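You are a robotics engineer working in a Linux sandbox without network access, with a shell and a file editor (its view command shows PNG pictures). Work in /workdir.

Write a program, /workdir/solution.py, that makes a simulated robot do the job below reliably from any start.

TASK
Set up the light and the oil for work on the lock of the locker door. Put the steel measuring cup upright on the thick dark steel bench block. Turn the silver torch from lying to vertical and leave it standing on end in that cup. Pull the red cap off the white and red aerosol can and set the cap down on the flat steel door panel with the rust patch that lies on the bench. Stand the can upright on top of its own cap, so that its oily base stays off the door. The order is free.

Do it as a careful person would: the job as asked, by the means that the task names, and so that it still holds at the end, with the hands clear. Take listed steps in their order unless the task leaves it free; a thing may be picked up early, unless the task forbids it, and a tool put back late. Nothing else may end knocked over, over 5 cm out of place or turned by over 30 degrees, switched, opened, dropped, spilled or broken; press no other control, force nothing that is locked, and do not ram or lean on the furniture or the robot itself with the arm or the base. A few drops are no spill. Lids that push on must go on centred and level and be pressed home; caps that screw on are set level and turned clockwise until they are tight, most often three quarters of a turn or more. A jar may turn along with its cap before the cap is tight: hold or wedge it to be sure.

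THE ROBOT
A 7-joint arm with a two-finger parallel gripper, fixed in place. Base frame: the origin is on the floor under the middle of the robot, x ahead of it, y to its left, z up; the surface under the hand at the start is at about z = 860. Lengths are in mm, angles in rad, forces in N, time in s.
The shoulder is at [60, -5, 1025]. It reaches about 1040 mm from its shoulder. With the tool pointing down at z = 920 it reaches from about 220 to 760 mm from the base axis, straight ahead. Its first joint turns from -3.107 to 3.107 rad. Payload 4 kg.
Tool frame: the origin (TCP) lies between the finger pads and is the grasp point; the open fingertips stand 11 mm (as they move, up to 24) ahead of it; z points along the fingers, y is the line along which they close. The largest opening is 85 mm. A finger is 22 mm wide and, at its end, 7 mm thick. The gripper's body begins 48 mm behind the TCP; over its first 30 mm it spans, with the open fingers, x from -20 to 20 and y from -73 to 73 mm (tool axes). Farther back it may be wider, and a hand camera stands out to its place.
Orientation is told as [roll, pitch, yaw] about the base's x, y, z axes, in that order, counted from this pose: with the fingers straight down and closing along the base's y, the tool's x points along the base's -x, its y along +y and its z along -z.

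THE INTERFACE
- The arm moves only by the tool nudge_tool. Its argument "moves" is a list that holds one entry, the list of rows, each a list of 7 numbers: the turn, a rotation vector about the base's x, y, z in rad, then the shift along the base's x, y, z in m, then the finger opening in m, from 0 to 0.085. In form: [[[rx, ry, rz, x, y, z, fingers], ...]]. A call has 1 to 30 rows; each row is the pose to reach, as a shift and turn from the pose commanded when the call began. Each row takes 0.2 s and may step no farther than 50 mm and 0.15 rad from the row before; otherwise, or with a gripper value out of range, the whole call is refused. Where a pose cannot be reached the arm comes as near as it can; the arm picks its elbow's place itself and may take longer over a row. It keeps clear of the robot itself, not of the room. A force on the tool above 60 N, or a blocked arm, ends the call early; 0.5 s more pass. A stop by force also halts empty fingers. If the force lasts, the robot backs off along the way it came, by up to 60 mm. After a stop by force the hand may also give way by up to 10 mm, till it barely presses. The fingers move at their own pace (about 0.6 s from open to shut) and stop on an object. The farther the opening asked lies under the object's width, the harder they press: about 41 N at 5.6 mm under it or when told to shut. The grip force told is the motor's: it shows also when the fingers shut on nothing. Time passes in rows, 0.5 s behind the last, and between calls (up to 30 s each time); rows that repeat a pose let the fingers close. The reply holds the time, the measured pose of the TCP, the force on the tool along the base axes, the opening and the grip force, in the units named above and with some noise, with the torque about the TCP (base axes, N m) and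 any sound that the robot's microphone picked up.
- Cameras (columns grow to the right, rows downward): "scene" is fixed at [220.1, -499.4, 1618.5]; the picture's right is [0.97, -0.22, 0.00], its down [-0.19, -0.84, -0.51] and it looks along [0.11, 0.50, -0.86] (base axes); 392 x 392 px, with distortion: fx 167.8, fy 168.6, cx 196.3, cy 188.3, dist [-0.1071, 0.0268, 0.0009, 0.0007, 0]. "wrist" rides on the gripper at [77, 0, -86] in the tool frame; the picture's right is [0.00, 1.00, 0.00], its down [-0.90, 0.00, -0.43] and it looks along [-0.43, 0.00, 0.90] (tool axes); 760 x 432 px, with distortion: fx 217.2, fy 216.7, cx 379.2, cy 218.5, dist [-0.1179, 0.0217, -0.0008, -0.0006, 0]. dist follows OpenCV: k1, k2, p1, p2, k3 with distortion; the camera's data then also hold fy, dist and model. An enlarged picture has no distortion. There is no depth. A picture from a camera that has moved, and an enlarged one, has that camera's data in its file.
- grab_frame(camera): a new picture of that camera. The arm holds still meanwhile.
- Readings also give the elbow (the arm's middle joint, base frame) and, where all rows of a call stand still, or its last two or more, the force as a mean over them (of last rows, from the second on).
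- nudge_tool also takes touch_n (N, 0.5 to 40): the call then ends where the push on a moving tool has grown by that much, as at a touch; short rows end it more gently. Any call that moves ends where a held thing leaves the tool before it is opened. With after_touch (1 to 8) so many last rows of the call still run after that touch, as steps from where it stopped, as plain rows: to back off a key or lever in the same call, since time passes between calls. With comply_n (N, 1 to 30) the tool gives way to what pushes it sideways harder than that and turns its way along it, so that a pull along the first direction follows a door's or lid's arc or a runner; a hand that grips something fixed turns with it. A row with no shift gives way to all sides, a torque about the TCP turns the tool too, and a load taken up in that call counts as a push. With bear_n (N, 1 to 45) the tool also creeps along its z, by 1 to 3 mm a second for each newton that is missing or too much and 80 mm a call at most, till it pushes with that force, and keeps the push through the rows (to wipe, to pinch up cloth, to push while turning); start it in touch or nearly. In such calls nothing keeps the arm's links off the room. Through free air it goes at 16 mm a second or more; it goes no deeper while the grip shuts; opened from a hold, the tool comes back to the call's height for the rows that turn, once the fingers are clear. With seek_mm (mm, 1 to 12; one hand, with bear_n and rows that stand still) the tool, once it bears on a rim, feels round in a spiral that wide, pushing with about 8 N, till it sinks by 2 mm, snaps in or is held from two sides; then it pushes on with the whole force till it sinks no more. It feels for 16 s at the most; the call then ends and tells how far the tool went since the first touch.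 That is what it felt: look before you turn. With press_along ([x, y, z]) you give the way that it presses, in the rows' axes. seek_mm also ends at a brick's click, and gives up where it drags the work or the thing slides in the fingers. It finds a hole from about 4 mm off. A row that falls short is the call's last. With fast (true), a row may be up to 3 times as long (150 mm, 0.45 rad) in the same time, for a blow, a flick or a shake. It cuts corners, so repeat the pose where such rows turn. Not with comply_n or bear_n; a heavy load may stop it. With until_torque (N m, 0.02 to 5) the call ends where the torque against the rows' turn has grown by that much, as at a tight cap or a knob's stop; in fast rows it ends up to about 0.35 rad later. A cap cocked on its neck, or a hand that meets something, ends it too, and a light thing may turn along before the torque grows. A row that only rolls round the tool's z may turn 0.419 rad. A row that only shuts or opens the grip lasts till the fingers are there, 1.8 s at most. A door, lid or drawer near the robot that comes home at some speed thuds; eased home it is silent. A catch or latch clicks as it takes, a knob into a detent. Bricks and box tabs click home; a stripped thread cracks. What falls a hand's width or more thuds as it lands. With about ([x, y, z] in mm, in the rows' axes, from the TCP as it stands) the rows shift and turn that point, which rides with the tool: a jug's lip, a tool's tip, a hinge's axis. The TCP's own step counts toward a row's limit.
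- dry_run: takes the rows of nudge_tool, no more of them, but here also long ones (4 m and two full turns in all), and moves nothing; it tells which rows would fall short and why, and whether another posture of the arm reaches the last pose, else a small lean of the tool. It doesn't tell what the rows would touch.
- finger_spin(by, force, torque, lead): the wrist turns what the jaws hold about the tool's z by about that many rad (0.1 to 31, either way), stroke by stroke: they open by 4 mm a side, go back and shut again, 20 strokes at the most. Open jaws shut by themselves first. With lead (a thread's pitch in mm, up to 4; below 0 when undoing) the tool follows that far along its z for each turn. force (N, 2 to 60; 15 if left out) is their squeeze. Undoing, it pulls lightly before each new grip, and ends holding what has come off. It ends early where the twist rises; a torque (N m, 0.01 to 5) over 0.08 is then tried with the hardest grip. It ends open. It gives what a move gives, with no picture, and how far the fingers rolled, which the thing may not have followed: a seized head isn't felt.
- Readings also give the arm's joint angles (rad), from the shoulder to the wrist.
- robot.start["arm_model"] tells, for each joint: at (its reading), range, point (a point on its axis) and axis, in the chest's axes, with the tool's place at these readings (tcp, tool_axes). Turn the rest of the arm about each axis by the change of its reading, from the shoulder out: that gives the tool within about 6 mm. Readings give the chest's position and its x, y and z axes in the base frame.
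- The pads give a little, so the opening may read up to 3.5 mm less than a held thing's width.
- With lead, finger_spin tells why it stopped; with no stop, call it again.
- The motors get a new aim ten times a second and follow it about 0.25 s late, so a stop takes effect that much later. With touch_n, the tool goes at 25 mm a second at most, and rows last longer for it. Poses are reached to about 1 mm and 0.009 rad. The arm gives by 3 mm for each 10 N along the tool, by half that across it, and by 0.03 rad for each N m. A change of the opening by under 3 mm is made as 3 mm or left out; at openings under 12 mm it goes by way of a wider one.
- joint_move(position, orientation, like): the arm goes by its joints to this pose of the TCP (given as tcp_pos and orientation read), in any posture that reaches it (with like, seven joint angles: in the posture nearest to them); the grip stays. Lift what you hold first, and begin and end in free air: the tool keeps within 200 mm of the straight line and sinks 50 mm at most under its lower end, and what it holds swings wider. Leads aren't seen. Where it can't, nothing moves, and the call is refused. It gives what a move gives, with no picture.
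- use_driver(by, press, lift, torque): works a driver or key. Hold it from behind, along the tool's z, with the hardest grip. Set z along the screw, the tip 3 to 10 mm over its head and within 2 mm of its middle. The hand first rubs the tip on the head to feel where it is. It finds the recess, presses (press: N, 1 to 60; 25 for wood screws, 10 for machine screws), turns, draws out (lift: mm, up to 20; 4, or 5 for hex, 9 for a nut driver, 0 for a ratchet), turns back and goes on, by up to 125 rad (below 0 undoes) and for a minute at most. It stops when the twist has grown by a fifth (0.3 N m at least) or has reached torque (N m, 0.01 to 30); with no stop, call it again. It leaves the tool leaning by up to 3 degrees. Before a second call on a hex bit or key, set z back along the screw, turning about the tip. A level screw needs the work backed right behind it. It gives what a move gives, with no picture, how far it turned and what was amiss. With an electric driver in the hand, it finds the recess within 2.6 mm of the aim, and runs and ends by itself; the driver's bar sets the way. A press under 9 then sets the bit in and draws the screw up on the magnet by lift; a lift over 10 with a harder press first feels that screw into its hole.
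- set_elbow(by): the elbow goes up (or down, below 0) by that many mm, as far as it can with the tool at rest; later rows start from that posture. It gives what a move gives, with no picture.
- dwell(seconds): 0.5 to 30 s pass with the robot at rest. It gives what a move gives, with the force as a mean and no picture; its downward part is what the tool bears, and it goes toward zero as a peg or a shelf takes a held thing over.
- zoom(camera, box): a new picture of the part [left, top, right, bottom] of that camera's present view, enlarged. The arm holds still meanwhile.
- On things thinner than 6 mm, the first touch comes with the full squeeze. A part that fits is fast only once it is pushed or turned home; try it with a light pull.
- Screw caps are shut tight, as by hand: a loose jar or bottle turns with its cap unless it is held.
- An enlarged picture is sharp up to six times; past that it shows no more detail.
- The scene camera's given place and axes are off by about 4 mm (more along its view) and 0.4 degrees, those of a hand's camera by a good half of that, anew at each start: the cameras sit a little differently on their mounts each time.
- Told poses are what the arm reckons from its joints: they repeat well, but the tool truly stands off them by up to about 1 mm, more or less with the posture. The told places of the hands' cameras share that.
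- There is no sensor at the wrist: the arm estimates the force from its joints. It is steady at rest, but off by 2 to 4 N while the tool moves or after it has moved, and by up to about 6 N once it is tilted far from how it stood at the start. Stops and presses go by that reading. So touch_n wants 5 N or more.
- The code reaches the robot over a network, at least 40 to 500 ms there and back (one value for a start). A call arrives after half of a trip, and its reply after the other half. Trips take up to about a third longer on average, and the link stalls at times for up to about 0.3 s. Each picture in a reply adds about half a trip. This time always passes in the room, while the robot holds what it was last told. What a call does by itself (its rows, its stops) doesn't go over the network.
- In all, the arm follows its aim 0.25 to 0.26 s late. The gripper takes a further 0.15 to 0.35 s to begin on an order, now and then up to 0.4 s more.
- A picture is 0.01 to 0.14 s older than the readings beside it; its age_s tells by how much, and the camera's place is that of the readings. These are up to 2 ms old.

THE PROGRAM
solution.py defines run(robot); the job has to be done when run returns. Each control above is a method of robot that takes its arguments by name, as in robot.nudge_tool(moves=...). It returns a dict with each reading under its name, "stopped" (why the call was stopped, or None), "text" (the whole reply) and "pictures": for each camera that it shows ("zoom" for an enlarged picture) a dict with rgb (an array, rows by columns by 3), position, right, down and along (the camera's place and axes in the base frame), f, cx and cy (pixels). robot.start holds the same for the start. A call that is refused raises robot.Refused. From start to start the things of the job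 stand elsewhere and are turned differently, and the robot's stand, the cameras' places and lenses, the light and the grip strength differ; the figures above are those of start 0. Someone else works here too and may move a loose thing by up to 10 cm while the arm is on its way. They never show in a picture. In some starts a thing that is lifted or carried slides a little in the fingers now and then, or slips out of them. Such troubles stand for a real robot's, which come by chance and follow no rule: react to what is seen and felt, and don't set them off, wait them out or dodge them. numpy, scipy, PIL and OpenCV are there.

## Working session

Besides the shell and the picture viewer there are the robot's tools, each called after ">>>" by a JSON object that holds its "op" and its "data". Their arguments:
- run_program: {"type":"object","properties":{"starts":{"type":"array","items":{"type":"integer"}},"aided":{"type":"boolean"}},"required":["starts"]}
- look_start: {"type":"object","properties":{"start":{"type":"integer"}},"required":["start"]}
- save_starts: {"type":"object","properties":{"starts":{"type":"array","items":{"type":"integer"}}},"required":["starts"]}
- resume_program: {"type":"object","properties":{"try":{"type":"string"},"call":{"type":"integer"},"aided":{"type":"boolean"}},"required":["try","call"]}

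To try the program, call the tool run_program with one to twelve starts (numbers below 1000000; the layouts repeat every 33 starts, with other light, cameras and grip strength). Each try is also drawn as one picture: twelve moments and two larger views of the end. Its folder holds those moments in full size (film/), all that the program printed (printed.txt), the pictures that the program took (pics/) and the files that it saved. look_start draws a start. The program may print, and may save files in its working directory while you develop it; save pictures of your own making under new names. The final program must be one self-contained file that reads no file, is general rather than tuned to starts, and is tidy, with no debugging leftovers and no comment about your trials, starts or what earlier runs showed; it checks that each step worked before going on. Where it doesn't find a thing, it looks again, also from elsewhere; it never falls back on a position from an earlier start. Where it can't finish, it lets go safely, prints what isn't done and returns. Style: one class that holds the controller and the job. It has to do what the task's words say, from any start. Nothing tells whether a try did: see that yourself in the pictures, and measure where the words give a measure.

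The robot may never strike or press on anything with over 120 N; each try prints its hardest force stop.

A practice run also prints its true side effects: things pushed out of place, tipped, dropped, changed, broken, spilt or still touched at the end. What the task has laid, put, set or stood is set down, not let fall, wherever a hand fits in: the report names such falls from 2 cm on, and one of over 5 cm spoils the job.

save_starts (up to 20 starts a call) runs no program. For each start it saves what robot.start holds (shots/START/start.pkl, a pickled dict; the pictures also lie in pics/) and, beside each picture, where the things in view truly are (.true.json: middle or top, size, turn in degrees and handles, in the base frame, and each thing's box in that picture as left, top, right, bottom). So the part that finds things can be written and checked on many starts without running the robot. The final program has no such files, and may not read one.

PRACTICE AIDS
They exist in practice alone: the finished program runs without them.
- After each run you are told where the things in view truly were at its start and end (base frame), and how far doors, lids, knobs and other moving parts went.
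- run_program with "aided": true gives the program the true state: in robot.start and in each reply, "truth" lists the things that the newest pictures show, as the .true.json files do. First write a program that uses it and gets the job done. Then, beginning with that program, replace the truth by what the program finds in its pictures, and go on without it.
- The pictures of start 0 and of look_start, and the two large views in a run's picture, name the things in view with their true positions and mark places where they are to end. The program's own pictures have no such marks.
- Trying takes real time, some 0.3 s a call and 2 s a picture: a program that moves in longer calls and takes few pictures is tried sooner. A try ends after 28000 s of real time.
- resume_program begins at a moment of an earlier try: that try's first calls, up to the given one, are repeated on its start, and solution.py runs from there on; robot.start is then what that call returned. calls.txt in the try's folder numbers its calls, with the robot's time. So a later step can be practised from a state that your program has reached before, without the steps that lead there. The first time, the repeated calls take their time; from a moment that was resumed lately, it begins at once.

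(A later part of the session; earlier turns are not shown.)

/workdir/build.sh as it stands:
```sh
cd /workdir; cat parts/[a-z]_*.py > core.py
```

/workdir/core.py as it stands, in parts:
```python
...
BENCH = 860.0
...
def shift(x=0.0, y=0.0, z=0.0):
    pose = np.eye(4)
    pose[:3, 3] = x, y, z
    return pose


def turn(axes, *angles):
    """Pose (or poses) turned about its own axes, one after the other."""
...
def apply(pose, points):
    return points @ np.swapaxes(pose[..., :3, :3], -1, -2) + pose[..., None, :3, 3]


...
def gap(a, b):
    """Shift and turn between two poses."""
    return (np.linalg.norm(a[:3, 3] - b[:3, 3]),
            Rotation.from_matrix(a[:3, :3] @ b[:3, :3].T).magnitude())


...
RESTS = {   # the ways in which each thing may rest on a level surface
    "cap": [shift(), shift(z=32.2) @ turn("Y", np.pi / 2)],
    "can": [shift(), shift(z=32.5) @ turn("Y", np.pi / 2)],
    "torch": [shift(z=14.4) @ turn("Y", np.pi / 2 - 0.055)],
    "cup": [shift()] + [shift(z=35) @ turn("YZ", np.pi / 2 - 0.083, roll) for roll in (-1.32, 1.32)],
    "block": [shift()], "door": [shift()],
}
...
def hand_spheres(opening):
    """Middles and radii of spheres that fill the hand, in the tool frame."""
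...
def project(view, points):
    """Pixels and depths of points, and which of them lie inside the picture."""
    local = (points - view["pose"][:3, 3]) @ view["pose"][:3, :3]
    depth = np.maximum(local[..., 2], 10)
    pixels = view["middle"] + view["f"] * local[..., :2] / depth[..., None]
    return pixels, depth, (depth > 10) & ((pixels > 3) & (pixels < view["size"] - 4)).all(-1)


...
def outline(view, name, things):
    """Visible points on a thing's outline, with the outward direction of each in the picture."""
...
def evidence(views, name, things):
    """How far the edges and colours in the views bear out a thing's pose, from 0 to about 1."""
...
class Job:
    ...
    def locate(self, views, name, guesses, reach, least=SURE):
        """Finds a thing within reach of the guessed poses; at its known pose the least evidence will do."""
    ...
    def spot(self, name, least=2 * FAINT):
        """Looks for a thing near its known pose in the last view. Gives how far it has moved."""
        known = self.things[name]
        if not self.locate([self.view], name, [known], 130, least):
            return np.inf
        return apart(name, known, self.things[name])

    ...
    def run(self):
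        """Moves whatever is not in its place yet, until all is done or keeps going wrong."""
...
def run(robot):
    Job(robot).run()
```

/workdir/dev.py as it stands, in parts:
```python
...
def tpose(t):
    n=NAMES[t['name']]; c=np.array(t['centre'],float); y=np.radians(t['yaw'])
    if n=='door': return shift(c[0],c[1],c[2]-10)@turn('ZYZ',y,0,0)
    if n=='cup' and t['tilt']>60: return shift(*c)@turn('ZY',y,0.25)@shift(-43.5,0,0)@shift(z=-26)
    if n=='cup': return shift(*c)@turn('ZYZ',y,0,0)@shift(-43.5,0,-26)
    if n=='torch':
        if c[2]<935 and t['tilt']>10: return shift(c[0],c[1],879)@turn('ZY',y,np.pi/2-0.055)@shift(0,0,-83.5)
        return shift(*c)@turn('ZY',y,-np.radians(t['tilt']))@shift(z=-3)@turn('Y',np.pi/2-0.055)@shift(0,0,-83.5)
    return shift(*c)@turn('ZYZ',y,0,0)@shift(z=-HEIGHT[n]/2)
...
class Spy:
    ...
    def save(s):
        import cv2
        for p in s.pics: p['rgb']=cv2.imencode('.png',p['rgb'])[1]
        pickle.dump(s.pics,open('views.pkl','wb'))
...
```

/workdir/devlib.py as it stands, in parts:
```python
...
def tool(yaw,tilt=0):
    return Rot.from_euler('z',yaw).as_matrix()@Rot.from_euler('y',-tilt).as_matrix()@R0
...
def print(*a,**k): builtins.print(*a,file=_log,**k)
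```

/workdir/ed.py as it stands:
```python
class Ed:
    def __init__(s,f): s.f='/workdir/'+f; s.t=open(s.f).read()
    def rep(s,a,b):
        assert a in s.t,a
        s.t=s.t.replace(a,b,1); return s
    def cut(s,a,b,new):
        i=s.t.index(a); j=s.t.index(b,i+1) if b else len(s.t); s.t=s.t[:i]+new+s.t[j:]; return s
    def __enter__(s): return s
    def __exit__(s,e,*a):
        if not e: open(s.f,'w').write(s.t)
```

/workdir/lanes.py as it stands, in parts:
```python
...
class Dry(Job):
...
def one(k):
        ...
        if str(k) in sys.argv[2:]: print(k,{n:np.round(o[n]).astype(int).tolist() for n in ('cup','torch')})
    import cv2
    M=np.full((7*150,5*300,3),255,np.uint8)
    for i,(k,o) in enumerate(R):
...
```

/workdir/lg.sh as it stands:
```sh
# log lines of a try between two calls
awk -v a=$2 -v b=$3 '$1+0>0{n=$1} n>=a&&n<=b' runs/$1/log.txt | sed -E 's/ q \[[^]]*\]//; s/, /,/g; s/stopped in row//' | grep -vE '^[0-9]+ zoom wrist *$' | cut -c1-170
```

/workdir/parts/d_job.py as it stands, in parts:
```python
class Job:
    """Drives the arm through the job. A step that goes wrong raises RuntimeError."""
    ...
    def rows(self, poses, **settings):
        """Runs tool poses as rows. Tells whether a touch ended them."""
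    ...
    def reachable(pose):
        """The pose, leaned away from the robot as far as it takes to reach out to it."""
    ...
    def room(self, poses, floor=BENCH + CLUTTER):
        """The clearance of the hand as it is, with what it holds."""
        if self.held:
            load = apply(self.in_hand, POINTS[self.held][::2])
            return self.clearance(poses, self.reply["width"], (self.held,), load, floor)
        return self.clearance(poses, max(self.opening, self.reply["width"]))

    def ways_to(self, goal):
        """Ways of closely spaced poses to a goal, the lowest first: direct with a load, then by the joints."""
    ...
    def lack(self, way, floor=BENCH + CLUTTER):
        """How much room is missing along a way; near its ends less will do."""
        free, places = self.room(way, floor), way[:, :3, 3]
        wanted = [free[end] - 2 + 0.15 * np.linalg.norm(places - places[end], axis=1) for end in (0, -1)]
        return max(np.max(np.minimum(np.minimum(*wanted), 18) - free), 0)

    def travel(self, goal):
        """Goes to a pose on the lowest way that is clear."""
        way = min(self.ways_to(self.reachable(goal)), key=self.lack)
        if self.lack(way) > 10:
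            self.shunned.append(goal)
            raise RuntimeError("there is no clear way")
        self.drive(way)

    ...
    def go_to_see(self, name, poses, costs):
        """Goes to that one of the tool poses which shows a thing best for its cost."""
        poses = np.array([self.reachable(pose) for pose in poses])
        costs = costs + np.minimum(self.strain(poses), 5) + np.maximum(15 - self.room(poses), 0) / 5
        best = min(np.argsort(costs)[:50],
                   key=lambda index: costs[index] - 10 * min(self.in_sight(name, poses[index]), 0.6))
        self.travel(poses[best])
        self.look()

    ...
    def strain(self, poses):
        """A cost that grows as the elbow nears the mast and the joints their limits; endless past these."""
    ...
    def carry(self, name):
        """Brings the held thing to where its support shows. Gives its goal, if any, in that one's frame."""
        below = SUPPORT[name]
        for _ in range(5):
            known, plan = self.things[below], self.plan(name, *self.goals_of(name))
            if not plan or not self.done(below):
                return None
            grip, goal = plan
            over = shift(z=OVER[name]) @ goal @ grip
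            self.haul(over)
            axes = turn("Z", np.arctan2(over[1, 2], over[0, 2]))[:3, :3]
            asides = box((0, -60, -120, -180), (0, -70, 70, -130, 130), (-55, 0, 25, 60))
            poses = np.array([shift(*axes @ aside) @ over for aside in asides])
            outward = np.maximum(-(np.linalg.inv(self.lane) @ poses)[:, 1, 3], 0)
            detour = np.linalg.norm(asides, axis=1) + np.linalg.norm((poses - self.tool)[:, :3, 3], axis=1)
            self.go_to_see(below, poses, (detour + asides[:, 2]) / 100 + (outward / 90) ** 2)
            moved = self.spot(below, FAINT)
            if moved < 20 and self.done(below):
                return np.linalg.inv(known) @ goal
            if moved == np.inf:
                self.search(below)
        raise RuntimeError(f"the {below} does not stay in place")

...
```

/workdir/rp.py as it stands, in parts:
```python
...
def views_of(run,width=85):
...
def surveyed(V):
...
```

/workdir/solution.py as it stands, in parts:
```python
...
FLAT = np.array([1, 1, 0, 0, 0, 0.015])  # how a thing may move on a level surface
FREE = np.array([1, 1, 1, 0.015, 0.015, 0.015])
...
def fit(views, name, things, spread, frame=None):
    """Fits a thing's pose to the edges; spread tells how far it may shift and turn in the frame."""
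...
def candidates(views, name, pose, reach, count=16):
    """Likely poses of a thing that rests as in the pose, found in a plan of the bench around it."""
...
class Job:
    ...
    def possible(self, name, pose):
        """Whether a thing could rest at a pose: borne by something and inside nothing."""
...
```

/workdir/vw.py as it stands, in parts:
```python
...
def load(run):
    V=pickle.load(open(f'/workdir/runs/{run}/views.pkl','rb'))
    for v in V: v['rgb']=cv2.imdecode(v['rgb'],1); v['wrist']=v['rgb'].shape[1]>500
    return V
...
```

View /tmp/lanes.png

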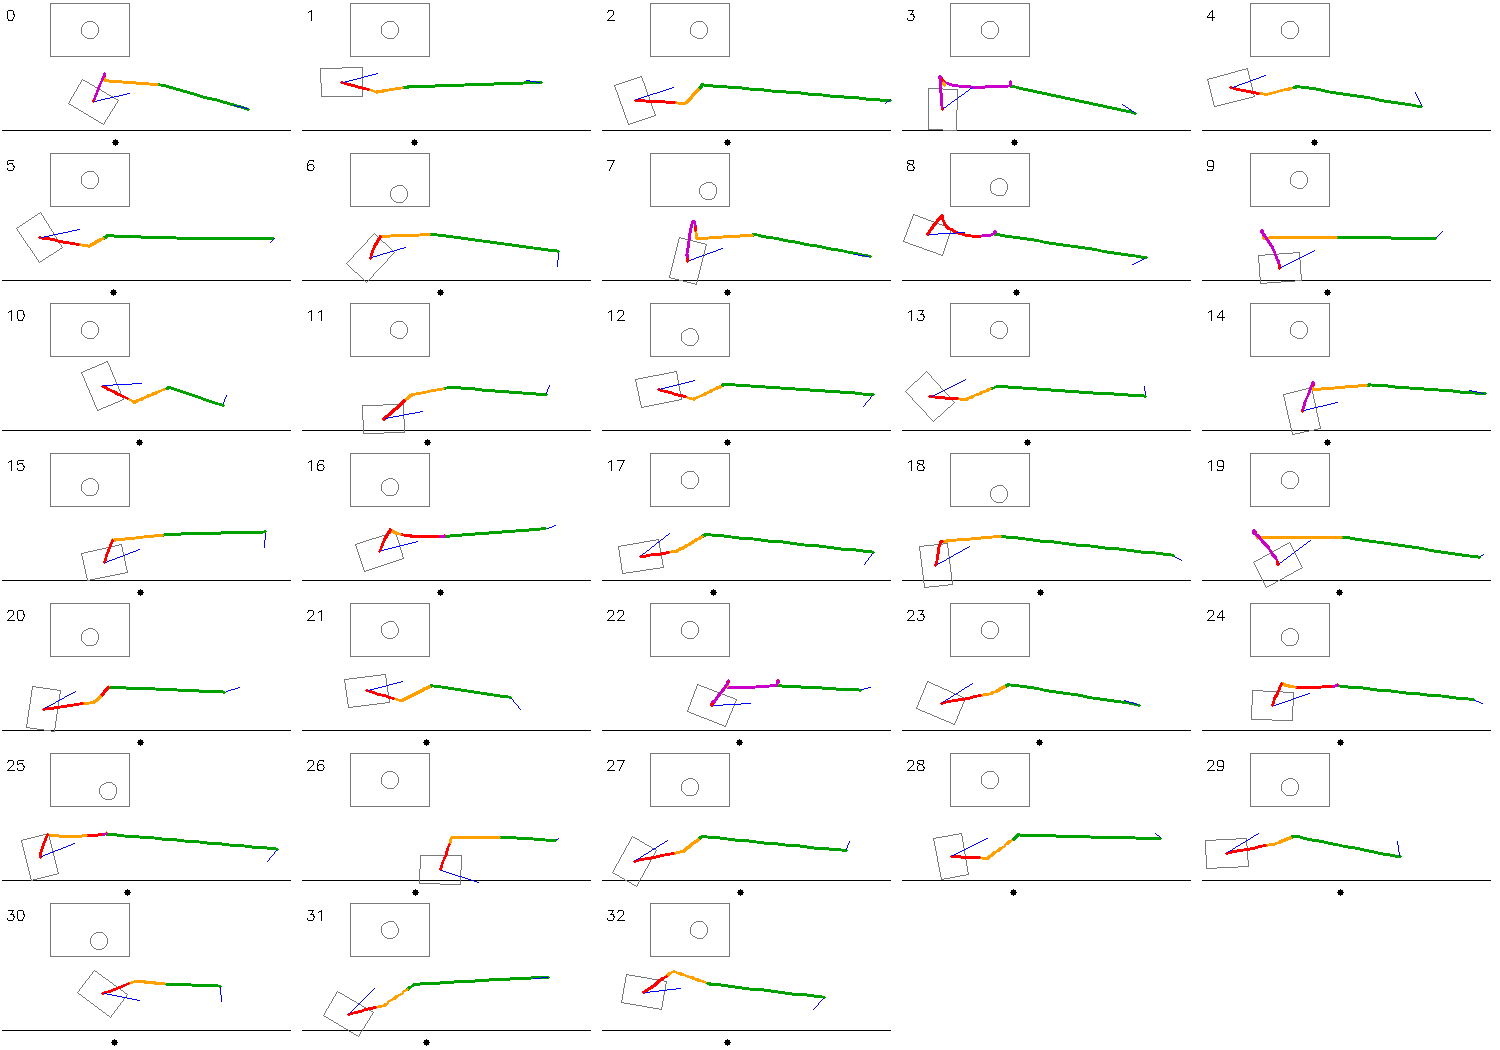

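```bash
cd /workdir && python3 - <<'E'
from ed import Ed
with Ed('parts/d_job.py') as e:
    e.rep("(0, -70, 70, -130, 130), (-55, 0, 25, 60))","(0, -70, 70, -130, 130), (0, 25, 60))")
    e.rep("(outward / 90) ** 2","(outward / 100) ** 2")
with Ed('lanes.py') as e:
    e.rep("    import cv2\n","    print('odd',[(k,n,np.round(o[n]).astype(int).tolist()) for k,o in R for n in ('cup','torch') if o[n][9]<50 or o[n][3]>450])\n    import cv2\n")
E
sh build.sh; python3 lanes.py core
```

```text
33 layouts; path rows meanh high edge dip nearedge clutter upright sight strain*10
cap mean [390, 23, 135, 332, 136, 0, 31, 243, 0, 72, 6] min [288, 19, 114, 246, 36, 0, 0, 135, 0, 50, 0] max [485, 30, 154, 435, 237, 0, 125, 331, 0, 100, 14]
can mean [336, 22, 79, 268, 136, 0, 32, 187, 0, 83, 4] min [196, 17, 76, 149, 36, 0, 0, 119, 0, 76, 3] max [451, 32, 85, 377, 237, 0, 125, 256, 0, 100, 5]
cup mean [529, 38, 60, 183, 76, -4, 112, 2, 0, 74, 2] min [198, 16, 52, 97, 20, -50, 0, 0, 0, 62, 1] max [733, 60, 130, 596, 163, 0, 318, 78, 0, 100, 6]
torch mean [913, 55, 75, 335, 84, -8, 114, 8, 292, 77, 9] min [548, 45, 54, 170, -8, -101, 0, 0, 122, 31, 3] max [1235, 71, 115, 612, 140, 0, 487, 228, 429, 100, 19]
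odd [(0, 'torch', [981, 50, 110, 576, 80, 0, 309, 0, 386, 71, 9]), (1, 'torch', [1046, 55, 87, 483, 134, -49, 0, 0, 270, 71, 7]), (2, 'torch', [1121, 60, 60, 265, 103, -10, 140, 0, 345, 45, 13]), (4, 'torch', [1127, 59, 114, 592, 90, 0, 134, 0, 329, 71, 13]), (6, 'cup', [733, 60, 130, 596, 85, 0, 48, 0, 0, 62, 2]), (7, 'torch', [1116, 55, 115, 612, 72, -1, 369, 0, 349, 71, 9]), (8, 'torch', [1235, 63, 109, 590, 85, 0, 168, 0, 317, 71, 4]), (12, 'torch', [1155, 61, 100, 528, 137, 0, 0, 0, 316, 71, 4]), (13, 'torch', [1111, 58, 84, 486, 94, -35, 142, 0, 269, 61, 4]), (26, 'torch', [627, 46, 88, 387, 41, 0, 84, 0, 328, 31, 14]), (28, 'torch', [1040, 57, 67, 336, 91, 0, 27, 38, 429, 48, 14]), (32, 'torch', [1043, 58, 109, 546, 126, 0, 0, 0, 309, 71, 4])]
```

```bash
cd /workdir && python3 - <<'E'
from ed import Ed
with Ed('parts/d_job.py') as e:
    e.rep("(outward / 100) ** 2","(outward / 80) ** 2")
    e.rep("costs[index] - 10 * min(","costs[index] - 14 * min(")
E
sh build.sh; cat > lanes2.py <<'E'
import sys; sys.argv=['x','core']
import lanes; from lanes import *
def tr(s,goal):
    if s.held in ('cup','torch') and s.held==W:
        ways=list(s.ways_to(s.reachable(goal))); print(' ',s.held,s.tool[:3,3].round(),'->',goal[:3,3].round(),'rot %.1f'%gap(s.tool,goal)[1],len(ways),[round(s.lack(w)) for w in ways])
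        w=ways[min(2,len(ways)-8)]; f=s.room(w); print('    free',f[::len(f)//12].round().astype(int).tolist())
    Job.travel(s,goal)
Dry.travel=tr
for k,W in ((6,'cup'),(0,'torch'),(4,'torch'),(8,'torch'),(12,'torch')): print(k); one(k)
E
python3 lanes2.py
```

```text
6
  cup [435. 363. 944.] -> [316. 465. 982.] rot 0.9 10 [35, 35, 35, 39, 39, 39, 39, 17, 2, 2]
    free [2, 11, 19, 25, 29, 33, 35, 37, 38, 22, 3, -13, -15, -13, 4]
  cup [316. 465. 982.] -> [177. 465. 982.] rot 0.0 10 [0, 0, 0, 0, 2, 2, 2, 2, 2, 2]
    free [16, 27, 30, 30, 30, 30, 30, 30, 30, 30, 30, 30]
0
  torch [ 461. -184.  927.] -> [ 409.   68. 1069.] rot 1.5 10 [19, 3, 0, 73, 58, 45, 34, 32, 16, 0]
    free [2, 32, 54, 68, 77, 83, 84, 84, 83, 66, 38, 18, 18]
  torch [ 409.   68. 1069.] -> [ 409.   68. 1069.] rot 0.0 10 [0, 0, 0, 0, 0, 0, 0, 0, 0, 0]Traceback (most recent call last):
  File "/workdir/lanes2.py", line 9, in <module>
    for k,W in ((6,'cup'),(0,'torch'),(4,'torch'),(8,'torch'),(12,'torch')): print(k); one(k)
                                                                                       ~~~^^^
  File "/workdir/lanes.py", line 43, in one
    g=T[SUPPORT[n]]@job.carry(n); job.travel(shift(z=OVER[n])@g@grip)
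                                  ~~~~~~~~~~^^^^^^^^^^^^^^^^^^^^^^^^^
  File "/workdir/lanes2.py", line 6, in tr
    w=ways[min(2,len(ways)-8)]; f=s.room(w); print('    free',f[::len(f)//12].round().astype(int).tolist())
                                                              ~^^^^^^^^^^^^^^
ValueError: slice step cannot be zero
```

```bash
cd /workdir && python3 lanes.py core | cut -c1-200 | head -5; cat devsol.py; cp devsol.py solution.py
```

```text
33 layouts; path rows meanh high edge dip nearedge clutter upright sight strain*10
cap mean [388, 23, 137, 341, 136, 0, 31, 242, 0, 78, 7] min [272, 18, 114, 246, 36, 0, 0, 161, 0, 62, 0] max [485, 30, 155, 435, 237, 0, 125, 320, 0, 100, 14]
can mean [336, 22, 79, 268, 136, 0, 32, 187, 0, 83, 4] min [196, 17, 76, 149, 36, 0, 0, 119, 0, 76, 3] max [451, 32, 85, 377, 237, 0, 125, 256, 0, 100, 5]
cup mean [535, 38, 60, 189, 78, -2, 116, 2, 0, 73, 2] min [265, 20, 52, 118, 20, -35, 0, 0, 0, 62, 1] max [733, 60, 130, 596, 163, 0, 327, 78, 0, 100, 6]
torch mean [909, 56, 74, 326, 88, -4, 92, 8, 297, 79, 13] min [548, 45, 54, 171, 41, -89, 0, 0, 173, 0, 3] max [1235, 72, 135, 650, 140, 0, 309, 228, 429, 100, 90]
import sys; sys.path.insert(0,'/workdir')
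from dev import *
def run(robot): go(Logged,robot)
```

>>> {"op": "run_program", "data": {"starts": [2000,2014,2016,2018,2006], "aided": true}}

```text
start 2000: the program ran to its end; ended at 172 s after 114 calls; force stops 0; side effects: none; picture: runs/044_start2000/film.png
truly, at the start (base frame, mm): measuring cup middle [403.0, 166.0, 886.0], turned 103.0 degrees; steel bench block middle [86.0, 532.0, 885.0], turned 35.0 degrees; torch middle [610.0, 67.0, 882.0], turned -28.0 degrees; penetrating oil can middle [298.0, 497.0, 941.0], turned -86.0 degrees; locker box door panel middle [431.0, 609.0, 870.0], turned -47.0 degrees; lid middle [298.0, 497.0, 1013.0], turned -86.0 degrees
truly, at the end (base frame, mm): measuring cup middle [78.0, 572.0, 936.0], turned 101.0 degrees; steel bench block middle [86.0, 532.0, 885.0], turned 35.0 degrees; torch middle [88.0, 531.0, 997.0], turned 166.0 degrees; penetrating oil can middle [411.0, 590.0, 1006.0], turned -115.0 degrees; locker box door panel middle [431.0, 609.0, 870.0], turned -47.0 degrees; lid middle [412.0, 591.0, 903.0], turned -87.0 degrees; locker box door stop middle [584.0, 665.0, 985.0], turned to 40.0 degrees (shut -45.0, open 60.0); spare locker key middle [527.0, 407.0, 862.0], turned 25.0 degrees; left fixing tab middle [673.0, 702.0, 1125.0], turned to 50.0 degrees (shut 0.0, open 60.0); locker box hinge middle [770.0, 480.0, 985.0], turned to 0.0 degrees (shut 0.0, open 95.0); screw tray middle [626.0, 343.0, 869.0], turned -45.0 degrees; right fixing tab middle [836.0, 539.0, 1125.0], turned to 50.0 degrees (shut 0.0, open 60.0); steel locker box middle [769.0, 631.0, 987.0], turned -45.0 degrees
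truly, parts that move: locker box door stop turns from -45 (shut) to 60 (open) degrees: 40 at the start, 40 to 40 on the way, 40 at the end; left bench drawer slides from 0 (shut) to 320 (open) mm: 0 at the start, 0 to 0 on the way, 0 at the end; locker box door lock barrel turns from 0 (shut) to 360 (open) degrees: -0 at the start, -0 to -0 on the way, -0 at the end; locker box hinge turns from 0 (shut) to 95 (open) degrees: 0 at the start, 0 to 0 on the way, 0 at the end; middle bench drawer slides from 0 (shut) to 320 (open) mm: 0 at the start, 0 to 0 on the way, 0 at the end; right fixing tab turns from 0 (shut) to 60 (open) degrees: 50 at the start, 50 to 50 on the way, 50 at the end; left fixing tab turns from 0 (shut) to 60 (open) degrees: 50 at the start, 50 to 50 on the way, 50 at the end; right bench drawer slides from 0 (shut) to 320 (open) mm: 0 at the start, 0 to 0 on the way, 0 at the end

start 2014: the program ran to its end; ended at 292 s after 147 calls; force stops 0; side effects: none; picture: runs/044_start2014/film.png
truly, at the start (base frame, mm): measuring cup middle [574.0, 85.0, 886.0], turned -159.0 degrees; steel bench block middle [227.0, 537.0, 885.0], turned -46.0 degrees; torch middle [751.0, -24.0, 882.0], turned 126.0 degrees; penetrating oil can middle [504.0, 237.0, 941.0], turned 72.0 degrees; locker box door panel middle [501.0, 539.0, 870.0], turned -47.0 degrees; lid middle [504.0, 237.0, 1013.0], turned 72.0 degrees
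truly, at the end (base frame, mm): measuring cup middle [250.0, 566.0, 936.0], turned 53.0 degrees; steel bench block middle [227.0, 537.0, 885.0], turned -46.0 degrees; torch middle [225.0, 530.0, 997.0], turned 103.0 degrees; penetrating oil can middle [506.0, 539.0, 1006.0], turned 136.0 degrees; locker box door panel middle [501.0, 539.0, 870.0], turned -47.0 degrees; lid middle [505.0, 539.0, 903.0], turned 84.0 degrees; locker box door stop middle [654.0, 595.0, 985.0], turned to 40.0 degrees (shut -45.0, open 60.0); spare locker key middle [597.0, 336.0, 862.0], turned 25.0 degrees; left fixing tab middle [744.0, 631.0, 1125.0], turned to 50.0 degrees (shut 0.0, open 60.0); screw tray middle [696.0, 273.0, 869.0], turned -45.0 degrees; locker box hinge middle [840.0, 409.0, 985.0], turned to 0.0 degrees (shut 0.0, open 95.0); right fixing tab middle [907.0, 469.0, 1125.0], turned to 50.0 degrees (shut 0.0, open 60.0); steel locker box middle [840.0, 560.0, 987.0], turned -45.0 degrees
truly, parts that move: locker box hinge turns from 0 (shut) to 95 (open) degrees: 0 at the start, 0 to 0 on the way, 0 at the end; middle bench drawer slides from 0 (shut) to 320 (open) mm: 0 at the start, 0 to 0 on the way, 0 at the end; locker box door stop turns from -45 (shut) to 60 (open) degrees: 40 at the start, 40 to 40 on the way, 40 at the end; left bench drawer slides from 0 (shut) to 320 (open) mm: 0 at the start, 0 to 0 on the way, 0 at the end; locker box door lock barrel turns from 0 (shut) to 360 (open) degrees: -0 at the start, -0 to -0 on the way, 0 at the end; left fixing tab turns from 0 (shut) to 60 (open) degrees: 50 at the start, 50 to 50 on the way, 50 at the end; right fixing tab turns from 0 (shut) to 60 (open) degrees: 50 at the start, 50 to 50 on the way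, 50 at the end; locker box door lock bolt slides from 0 (shut) to 11 (open) mm: 0 at the start, 0 to 0 on the way, 0 at the end
move: the torch has left the fingers

start 2016: the program ran to its end; ended at 223 s after 134 calls; force stops 0; side effects: none; picture: runs/044_start2016/film.png
truly, at the start (base frame, mm): measuring cup middle [524.0, 108.0, 886.0], turned -147.0 degrees; steel bench block middle [153.0, 464.0, 885.0], turned 42.0 degrees; torch middle [649.0, -89.0, 882.0], turned 99.0 degrees; penetrating oil can middle [438.0, 224.0, 941.0], turned 25.0 degrees; locker box door panel middle [501.0, 539.0, 870.0], turned -47.0 degrees; lid middle [438.0, 224.0, 1013.0], turned 25.0 degrees
truly, at the end (base frame, mm): measuring cup middle [173.0, 500.0, 936.0], turned 62.0 degrees; steel bench block middle [153.0, 464.0, 885.0], turned 42.0 degrees; torch middle [153.0, 463.0, 997.0], turned 168.0 degrees; penetrating oil can middle [502.0, 541.0, 1006.0], turned 103.0 degrees; locker box door panel middle [501.0, 539.0, 870.0], turned -47.0 degrees; lid middle [500.0, 541.0, 903.0], turned 70.0 degrees; locker box door stop middle [654.0, 595.0, 985.0], turned to 40.0 degrees (shut -45.0, open 60.0); left fixing tab middle [744.0, 631.0, 1125.0], turned to 50.0 degrees (shut 0.0, open 60.0); spare locker key middle [597.0, 336.0, 862.0], turned 25.0 degrees; locker box hinge middle [840.0, 409.0, 985.0], turned to 0.0 degrees (shut 0.0, open 95.0); screw tray middle [696.0, 273.0, 869.0], turned -45.0 degrees; right fixing tab middle [907.0, 469.0, 1125.0], turned to 50.0 degrees (shut 0.0, open 60.0); steel locker box middle [840.0, 560.0, 987.0], turned -45.0 degrees
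truly, parts that move: middle bench drawer slides from 0 (shut) to 320 (open) mm: 0 at the start, 0 to 0 on the way, 0 at the end; locker box door stop turns from -45 (shut) to 60 (open) degrees: 40 at the start, 40 to 40 on the way, 40 at the end; left bench drawer slides from 0 (shut) to 320 (open) mm: 0 at the start, 0 to 0 on the way, 0 at the end; locker box door lock barrel turns from 0 (shut) to 360 (open) degrees: -0 at the start, -0 to -0 on the way, -0 at the end; locker box hinge turns from 0 (shut) to 95 (open) degrees: 0 at the start, 0 to 0 on the way, 0 at the end; left fixing tab turns from 0 (shut) to 60 (open) degrees: 50 at the start, 50 to 50 on the way, 50 at the end; right fixing tab turns from 0 (shut) to 60 (open) degrees: 50 at the start, 50 to 50 on the way, 50 at the end; locker box door lock bolt slides from 0 (shut) to 11 (open) mm: -0 at the start, -0 to -0 on the way, -0 at the end
move: the cup has left the fingers

start 2018: the program ran to its end; ended at 361 s after 174 calls; force stops 0; side effects: none; picture: runs/044_start2018/film.png
truly, at the start (base frame, mm): measuring cup middle [499.0, 105.0, 886.0], turned -101.0 degrees; steel bench block middle [172.0, 493.0, 885.0], turned -104.0 degrees; torch middle [784.0, -166.0, 882.0], turned -58.0 degrees; penetrating oil can middle [416.0, 217.0, 941.0], turned 3.0 degrees; locker box door panel middle [466.0, 504.0, 870.0], turned -47.0 degrees; lid middle [416.0, 217.0, 1013.0], turned 3.0 degrees
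truly, at the end (base frame, mm): measuring cup middle [191.0, 530.0, 936.0], turned 63.0 degrees; steel bench block middle [172.0, 493.0, 885.0], turned -104.0 degrees; torch middle [172.0, 492.0, 997.0], turned 101.0 degrees; penetrating oil can middle [469.0, 503.0, 1006.0], turned 65.0 degrees; locker box door panel middle [466.0, 504.0, 870.0], turned -47.0 degrees; lid middle [467.0, 503.0, 903.0], turned 0.0 degrees; locker box door stop middle [619.0, 559.0, 985.0], turned to 40.0 degrees (shut -45.0, open 60.0); left fixing tab middle [709.0, 596.0, 1125.0], turned to 50.0 degrees (shut 0.0, open 60.0); spare locker key middle [562.0, 301.0, 862.0], turned 25.0 degrees; locker box hinge middle [805.0, 374.0, 985.0], turned to 0.0 degrees (shut 0.0, open 95.0); screw tray middle [661.0, 237.0, 869.0], turned -45.0 degrees; right fixing tab middle [871.0, 433.0, 1125.0], turned to 50.0 degrees (shut 0.0, open 60.0); steel locker box middle [804.0, 525.0, 987.0], turned -45.0 degrees
truly, parts that move: locker box door stop turns from -45 (shut) to 60 (open) degrees: 40 at the start, 40 to 40 on the way, 40 at the end; left fixing tab turns from 0 (shut) to 60 (open) degrees: 50 at the start, 50 to 50 on the way, 50 at the end; middle bench drawer slides from 0 (shut) to 320 (open) mm: 0 at the start, 0 to 0 on the way, 0 at the end; locker box hinge turns from 0 (shut) to 95 (open) degrees: 0 at the start, 0 to 0 on the way, 0 at the end; left bench drawer slides from 0 (shut) to 320 (open) mm: 0 at the start, 0 to 0 on the way, 0 at the end; locker box door lock barrel turns from 0 (shut) to 360 (open) degrees: -0 at the start, -0 to -0 on the way, 0 at the end; right fixing tab turns from 0 (shut) to 60 (open) degrees: 50 at the start, 50 to 50 on the way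, 50 at the end; right bench drawer slides from 0 (shut) to 320 (open) mm: 0 at the start, 0 to 0 on the way, 0 at the end
move: the torch has left the fingers
move: the torch has left the fingers
move: the torch has left the fingers

start 2006: the program ran to its end; ended at 164 s after 111 calls; force stops 0; side effects: none; picture: runs/044_start2006/film.png
truly, at the start (base frame, mm): measuring cup middle [361.0, -311.0, 886.0], turned -71.0 degrees; steel bench block middle [334.0, -106.0, 885.0], turned 87.0 degrees; torch middle [430.0, -552.0, 882.0], turned -51.0 degrees; penetrating oil can middle [425.0, 62.0, 941.0], turned -27.0 degrees; locker box door panel middle [685.0, 76.0, 870.0], turned -92.0 degrees; lid middle [425.0, 62.0, 1013.0], turned -27.0 degrees
truly, at the end (base frame, mm): measuring cup middle [361.0, -139.0, 936.0], turned -51.0 degrees; steel bench block middle [334.0, -106.0, 885.0], turned 87.0 degrees; torch middle [333.0, -107.0, 997.0], turned 60.0 degrees; penetrating oil can middle [685.0, 78.0, 1006.0], turned -67.0 degrees; locker box door panel middle [685.0, 76.0, 870.0], turned -92.0 degrees; lid middle [685.0, 78.0, 903.0], turned -20.0 degrees; locker box door stop middle [833.0, 8.0, 985.0], turned to 40.0 degrees (shut -45.0, open 60.0); left fixing tab middle [922.0, -30.0, 1125.0], turned to 50.0 degrees (shut 0.0, open 60.0); spare locker key middle [610.0, -135.0, 862.0], turned -20.0 degrees; locker box hinge middle [834.0, -255.0, 985.0], turned to 0.0 degrees (shut 0.0, open 95.0); screw tray middle [635.0, -250.0, 869.0], turned -90.0 degrees; right fixing tab middle [922.0, -260.0, 1125.0], turned to 50.0 degrees (shut 0.0, open 60.0); steel locker box middle [940.0, -148.0, 987.0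], turned -90.0 degrees
truly, parts that move: locker box door stop turns from -45 (shut) to 60 (open) degrees: 40 at the start, 40 to 40 on the way, 40 at the end; left bench drawer slides from 0 (shut) to 320 (open) mm: 0 at the start, 0 to 0 on the way, 0 at the end; locker box door lock barrel turns from 0 (shut) to 360 (open) degrees: -0 at the start, -0 to -0 on the way, -0 at the end; locker box hinge turns from 0 (shut) to 95 (open) degrees: 0 at the start, 0 to 0 on the way, 0 at the end; right fixing tab turns from 0 (shut) to 60 (open) degrees: 50 at the start, 50 to 50 on the way, 50 at the end; bent end of the strip turns from 0 (shut) to 60 (open) degrees: 35 at the start, 35 to 35 on the way, 35 at the end; left fixing tab turns from 0 (shut) to 60 (open) degrees: 50 at the start, 50 to 50 on the way, 50 at the end
```

```bash
cd /workdir && cp core_042.py solution.py; python3 sm.py 044 30 | grep -vE "PRINT|slid" | cut -c1-170; python3 lanes.py core | tail -1 | tr ')' '\n' | awk -F, '$(NF-1)+0<50 || $NF+0>30'
```

```text
044_start2000 cap0.53chec door0.65carr block0.48carr cup0.33chec torch0.37chec can0.63chec 
   SEE survey torch 0.67 m0.15 err [10.6,-8.3,-0.0] 1 WRONG pop1@1008.2 
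   107 t159 put straight [93,531,1036.9] w 29.5 30  | torch in hand [4. 0. 7.] y166 t87 FOREARM 49 
   108 t164 put straight [92,531,1003.8] w 29.5 30  20: the force | torch in hand [5. 1. 6.] y168 t87 FOREARM 24 
   HAND put torch 0.18 err [-8.9,2.2,-1.8] 2 WRONG 
   110 t165 put release fingers [92,531,1003.8] w 57.5 0   FOREARM 24
044_start2006 cap0.38chec door0.80put block0.61put cup0.30carr torch0.42chec can0.43chec pop1@1007.4
   94 t175 take approach straight MOVED torch [-49,59,0] dy0 t0 
   115 t220 y go_to_see travel drive [354,367,1118.5] w 21.2 0  13: the held  | torch in hand [ -7. -22. 239.] y109 t36 SLID [-12. -23. 233.] heard: thud 
   HAND take torch 0.46 err [1.6,0.9,41.6] 2 WRONG
   HAND take torch 0.56 err [1.6,-3.4,41.8] 2 WRONG
, (2, 'torch', [1121, 60, 60, 265, 103, -10, 140, 0, 345, 45, 13]
, (19, 'torch', [1083, 68, 78, 473, 59, 0, 271, 0, 339, 0, 90]
, (26, 'torch', [894, 60, 135, 650, 41, 0, 116, 0, 348, 78, 90]
, (28, 'torch', [1040, 57, 67, 336, 91, 0, 27, 38, 429, 48, 14]
]
```

```bash
cd /workdir && for s in 2014 2016 2018; do grep -E "the held|HAND take (torch|cup)" runs/044_start$s/log.txt | sed -E 's/ q \[[^]]*\]| F \[[^]]*\]//g; s/, /,/g' | cut -c1-150; done; grep -E "SEE.*search" runs/044_start201[468]/log.txt | cut -c15-130; sh lg.sh 044_start2016 100 125 | grep -B3 -A1 "WRONG" | head -12
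```

```text
  HAND take cup 0.54 err [-1.1,-2.2,5.0] 1
  HAND take torch 0.46 err [0.2,0.1,1.6] 1
115 t220 y go_to_see travel drive [354,367,1118.5] w 21.2 0 stopped in row 13: the held  | torch in hand [ -7. -22. 239.] y109 t36 SLID [-12. -23. 233
  HAND take torch 0.46 err [1.6,0.9,41.6] 2 WRONG
  HAND take cup 0.50 err [0.1,-1.7,6.3] 2
73 t117 put carry haul drive [427,305,940.3] w 0.0 35 stopped in row 26: the held  | cup in hand [-42. 106.  54.] y-31 t0 SLID [-41.  28.  32.]
  HAND take cup 0.53 err [1.0,-0.8,5.2] -1
  HAND take torch 0.35 err [0.2,1.4,2.2] 0
  HAND take cup 0.57 err [1.0,-1.3,4.6] -1
  HAND take torch 0.51 err [0.1,-2.0,0.9] 2
100 t201 put carry haul drive [687,-59,926.7] w 21.8 0 stopped in row 10: the held  | torch in hand [25. 20. 46.] y-24 t36 SLID [30. 21. 41.]
118 t240 take straight [719,-82,927.3] w 21.8 0 stopped in row 5: the held t | torch in hand [-5.  3. 47.] y-24 t36
  HAND take torch 0.55 err [1.4,-2.9,41.0] 2 WRONG
138 t282 put carry haul drive [634,2,927.1] w 21.1 0 stopped in row 6: the held t | torch in hand [52. 49. 43.] y-19 t36 SLID [58. 51. 39.]
  HAND take torch 0.56 err [1.6,-3.4,41.8] 2 WRONG
2014/log.txt:  SEE take.approach.search torch 0.67 m0.04 err [0.5, 1.1, -0.0] 0 
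2014/log.txt:  SEE take.search torch 0.57 m0.03 err [0.2, 0.7, -0.0] 6 
2016/log.txt:  SEE take.search cup 0.76 m0.22 err [0.4, -0.9, 0.0] 0 
2018/log.txt:  SEE take.search torch 0.68 m0.02 err [1.3, -4.4, -0.0] 3 
2018/log.txt:  SEE take.search torch 0.68 m0.05 err [1.0, -4.6, -0.0] 3 
2018/log.txt:  SEE take.search torch 0.67 m0.04 err [1.4, -4.0, -0.0] 3 
```

```bash
cd /workdir && sed -i 's/c\[2\]<935 and t/c[2]<890 and t/' dev.py && python3 - <<'E'
from ed import Ed
with Ed('parts/d_job.py') as e:
    e.rep("np.minimum(self.strain(poses), 5)","np.minimum(self.strain(poses), 12)")
E
sh build.sh; cat > lanes2.py <<'E'
import sys; K=[int(a) for a in sys.argv[2:]]; W=sys.argv[1]; sys.argv=['x','core']
import lanes; from lanes import *
def tr(s,goal):
    if s.held==W and gap(s.tool,goal)[0]>5:
        ways=list(s.ways_to(s.reachable(goal))); L=[round(s.lack(w)) for w in ways]
        if len(ways)<10 or min(L[:3])>0:
            print(' ',s.tool[:3,3].round(),'->',goal[:3,3].round(),'rot %.1f'%gap(s.tool,goal)[1],len(ways),L)
            w=ways[max(min(2,len(ways)-8),0)]; w=w[np.linspace(0,len(w)-1,13).astype(int)]; T=s.things; row=[]
            for p in w:
                d={}
                for n in ('cup','block','can','door',None):
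                    s.things={k:v for k,v in T.items() if k in (n,W)}; d[n]=s.room(p)
                s.things=T; n=min(d,key=lambda n:d[n]-1e-6*(n is None)); row.append('%s%d'%((n or '_')[:2],d[n]))
            print('    ',*row)
    Job.travel(s,goal)
Dry.travel=tr
for k in K: print(k); one(k)
E
python3 lanes2.py torch 1 4 7 8 12 13 19 26 32
```

```text
1
4
7
8
12
13
19
26
32
```

```bash
cd /workdir && python3 lanes.py core | cut -c1-200 | sed -n 4,5p; python3 - <<'E'
from ed import Ed
with Ed('parts/b_shapes.py') as e:
    e.rep('''    "cup": [shift()] + [shift(z=35) @ turn("YZ", np.pi / 2 - 0.083, roll) for roll in (-1.32, 1.32)],
''','''    "cup": [shift(), *(shift(z=35) @ turn("YZ", np.pi / 2 - 0.083, roll) for roll in (-1.32, 1.32)),
            shift(z=52) @ turn("X", np.pi)],
''')
E
sh build.sh; cat > rp13.py <<'E'
# replays the first search for the cup of tries, with all resting poses
import os; os.environ['OMP_NUM_THREADS']=os.environ['OPENBLAS_NUM_THREADS']='1'
from rp import *
import core,time,cv2; cv2.setNumThreads(1)
from multiprocessing import Pool
def one(run):
    V=views_of(run); job,views=surveyed(V); K=sorted(V); T=job.things
    T['cap']=T['door']@shift(z=20); T['can']=T['cap']@shift(z=46); job.capped=False
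    hi=[k for k in K[8:] if V[k]['pose'][2,3]>1300]; out=[]
    if not hi: return run+' none'
    views=[V[k] for k in hi[:3]]
    for v in views:
        m,r=hand_spheres(85 if run.startswith(('037','038','039','040')) else 34); v['spheres']=(apply(v['tool'],m),r)
    job.lost.add('cup'); mid=(T['cup'][:2,3]+T['block'][:2,3])/2; last=shift(*mid,BENCH); T['cup']=last
    REC=[]; ev=core.evidence
    def rec(v,n,t):
        x=ev(v,n,t); REC.append((x,t[n])); return x
    core.evidence=rec; t0=time.time()
    job.locate(views,'cup',[last@shift(z=h)@r for h in (0,50,20) for r in RESTS['cup']],350); core.evidence=ev
    best=lambda lo,hi:max([x for x,p in REC if lo<p[2,2]<hi]+[0])
    s='%s up %.2f side %.2f down %.2f -> %s z%.1f %.0fs'%(run,best(.7,2),best(-.7,.7),best(-2,-.7),(T['cup']@[43.5,0,26,1])[:3].round(),T['cup'][2,2],time.time()-t0)
    if '2014' in run:
        for k in (108,110):
            m,r=hand_spheres(34); V[k]['spheres']=(apply(V[k]['tool'],m),r); job.view=V[k]; s+=' | %d moved %.1f ev %.2f'%(k,job.spot('cup'),evidence([V[k]],'cup',T))
    return s
R=['043_start2014','043_start2013','043_start2016','034_start1009','044_start2016','039_start8','039_start21','039_start24','040_start17','038_start14','038_start29','038_start24']
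with Pool(2) as Q:
    for s in Q.imap(one,R): print(s,flush=True)
E
timeout 560 python3 rp13.py
```

```text
cup mean [535, 38, 60, 189, 78, -2, 116, 2, 0, 73, 2] min [265, 20, 52, 118, 20, -35, 0, 0, 0, 62, 1] max [733, 60, 130, 596, 163, 0, 327, 78, 0, 100, 6]
torch mean [900, 55, 72, 313, 88, -4, 90, 8, 299, 78, 9] min [548, 45, 54, 171, 41, -89, 0, 0, 173, 31, 3] max [1235, 72, 114, 592, 140, 0, 309, 228, 429, 100, 18]
043_start2014 up 0.51 side 0.27 down 0.34 -> [612. 295. 886.] z1.0 15s | 108 moved 1.9 ev 0.47 | 110 moved 2.8 ev 0.39
043_start2013 up 0.76 side 0.34 down 0.44 -> [ 461. -317.  886.] z1.0 13s
043_start2016 up 0.77 side 0.35 down 0.37 -> [451. 350. 886.] z1.0 12s
034_start1009 up 0.37 side 0.28 down 0.18 -> [395. 124. 886.] z1.0 11s
044_start2016 up 0.76 side 0.35 down 0.41 -> [524. 244. 886.] z1.0 13s
039_start8 up 0.22 side 0.53 down 0.21 -> [516.  71. 886.] z0.1 12s
039_start21 up 0.26 side 0.59 down 0.29 -> [349. 272. 886.] z0.1 13s
039_start24 up 0.20 side 0.40 down 0.24 -> [441. 282. 886.] z0.1 13s
040_start17 up 0.18 side 0.43 down 0.25 -> [311. 340. 886.] z0.1 13s
038_start14 up 0.23 side 0.52 down 0.28 -> [416. 254. 886.] z0.1 12s
038_start29 up 0.18 side 0.53 down 0.17 -> [245. 339. 886.] z0.1 12s
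Still running in the background as job /tmp/bash_jobs.1000/39e8948d3654 (pid 7266).
```

```bash
cd /workdir; cmp solution.py core_042.py && echo clean; cat /tmp/bash_jobs.1000/39e8948d3654/rc 2>/dev/null; tail -1 /tmp/bash_jobs.1000/39e8948d3654/stdout; cat > rp14.py <<'E'
import os; os.environ['OMP_NUM_THREADS']=os.environ['OPENBLAS_NUM_THREADS']='1'
from rp import *
import rp,pickle
_g=glob.glob; rp.glob.glob=lambda p:[f for f in sorted(_g(p)) if int(f.split('/')[-1][:3])<=110]
V=views_of('043_start2014'); job,views=surveyed(V); T=job.things
T['cap']=T['door']@shift(z=20); T['can']=T['cap']@shift(z=46); job.capped=False
for k in (100,103,105,108,110):
    m,r=hand_spheres(34); V[k]['spheres']=(apply(V[k]['tool'],m),r)
views=[V[k] for k in (100,103,105)]
pickle.dump((T,{k:V[k] for k in (100,103,105,108,110)}),open('/tmp/c14.pkl','wb'))
for rest in (shift(z=52)@turn('X',np.pi),)+tuple(shift(-39,0,0)@turn('Y',-t)@shift(39,0,52)@turn('X',np.pi) for t in (0.12,0.22)):
    for like,st in candidates(views,'cup',shift(450,300,BENCH)@rest,350)[:3]:
        s='%.2f %s'%(like,st[:3,3].round())
        for sp in (FLAT,FREE):
            p=fit(views,'cup',{**T,'cup':st},4*sp); s+=' | %.2f %s z%.2f'%(evidence(views,'cup',{**T,'cup':p}),(p@[43.5,0,26,1])[:3].round(),p[2,2])
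        print(s,job.possible('cup',st))
E
timeout 500 python3 rp14.py
```

```text
clean
124
038_start29 up 0.18 side 0.53 down 0.17 -> [245. 339. 886.] z0.1 12s
0.58 [586. 336. 912.] | 0.33 [552. 360. 886.] z-1.00 | 0.39 [551. 357. 898.] z-1.00 False
0.50 [722.   8. 912.] | 0.19 [751. -26. 886.] z-1.00 | 0.21 [752. -26. 886.] z-1.00 False
0.44 [590. 332. 912.] | 0.33 [611. 296. 886.] z-1.00 | 0.40 [611. 294. 892.] z-1.00 True
0.61 [591. 328. 916.] | 0.36 [551. 357. 896.] z-0.99 | 0.40 [551. 357. 900.] z-0.99 False
0.51 [723.  24. 916.] | 0.28 [748. -24. 896.] z-0.99 | 0.31 [748. -23. 899.] z-0.99 True
0.46 [583. 336. 916.] | 0.36 [610. 293. 896.] z-0.99 | 0.39 [610. 292. 896.] z-1.00 True
0.61 [590. 328. 919.] | 0.35 [550. 355. 903.] z-0.98 | 0.39 [551. 356. 901.] z-0.99 False
0.52 [710.  24. 919.] | 0.28 [745. -21. 903.] z-0.98 | 0.32 [747. -22. 901.] z-0.99 True
0.46 [582. 340. 919.] | 0.32 [604. 290. 903.] z-0.98 | 0.36 [605. 289. 900.] z-0.99 True
```

```bash
cd /workdir && cat > rp15.py <<'E'
from rp import *
import pickle
T,V=pickle.load(open('/tmp/c14.pkl','rb')); views=[V[k] for k in (100,103,105)]
rest=shift(-39,0,0)@turn('Y',-.12)@shift(39,0,52)@turn('X',np.pi)
st=candidates(views,'cup',shift(450,300,BENCH)@rest,350)[0][1]; A=fit(views,'cup',{**T,'cup':st},4*FREE)
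st=max(candidates(views,'cup',shift(450,300,BENCH),350)[:4],key=lambda e:evidence(views,'cup',{**T,'cup':fit(views,'cup',{**T,'cup':e[1]},4*FLAT)}))[1]; B=fit(views,'cup',{**T,'cup':st},4*FLAT)
print(A.round(2),B.round(2),sep='\n'); rows=[]
for P in (A,B):
    row=[]
    for k in (100,103,105,110):
        v=V[k]; c=project(v,np.array([[575,345,890.]]))[0][0]; h=int(v['f']*115/project(v,np.array([[575,345,890.]]))[1][0]); s=170/h
        im=cv2.warpAffine(v['rgb'],np.array([[s,0,170-s*c[0]],[0,s,170-s*c[1]]]),(340,340),flags=cv2.INTER_CUBIC); im=np.clip(im*1.4,0,255).astype(np.uint8)
        for p in project(v,outline(v,'cup',{**T,'cup':P})[0])[0]: cv2.circle(im,tuple(np.round((p-c)*s+170).astype(int)),1,(0,255,0),-1)
        row.append(im)
    rows.append(np.hstack(row))
Image.fromarray(np.vstack(rows)).save('/tmp/c14.png')
E
timeout 300 python3 rp15.py
```

```text
[[-7.2000e-01  6.9000e-01 -1.3000e-01  5.8543e+02]
 [ 6.9000e-01  7.3000e-01  4.0000e-02  3.2591e+02]
 [ 1.2000e-01 -6.0000e-02 -9.9000e-01  9.2040e+02]
 [ 0.0000e+00  0.0000e+00  0.0000e+00  1.0000e+00]]
[[ 6.8000e-01  7.3000e-01  0.0000e+00  5.8222e+02]
 [-7.3000e-01  6.8000e-01  0.0000e+00  3.2711e+02]
 [ 0.0000e+00  0.0000e+00  1.0000e+00  8.6000e+02]
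 [ 0.0000e+00  0.0000e+00  0.0000e+00  1.0000e+00]]
```

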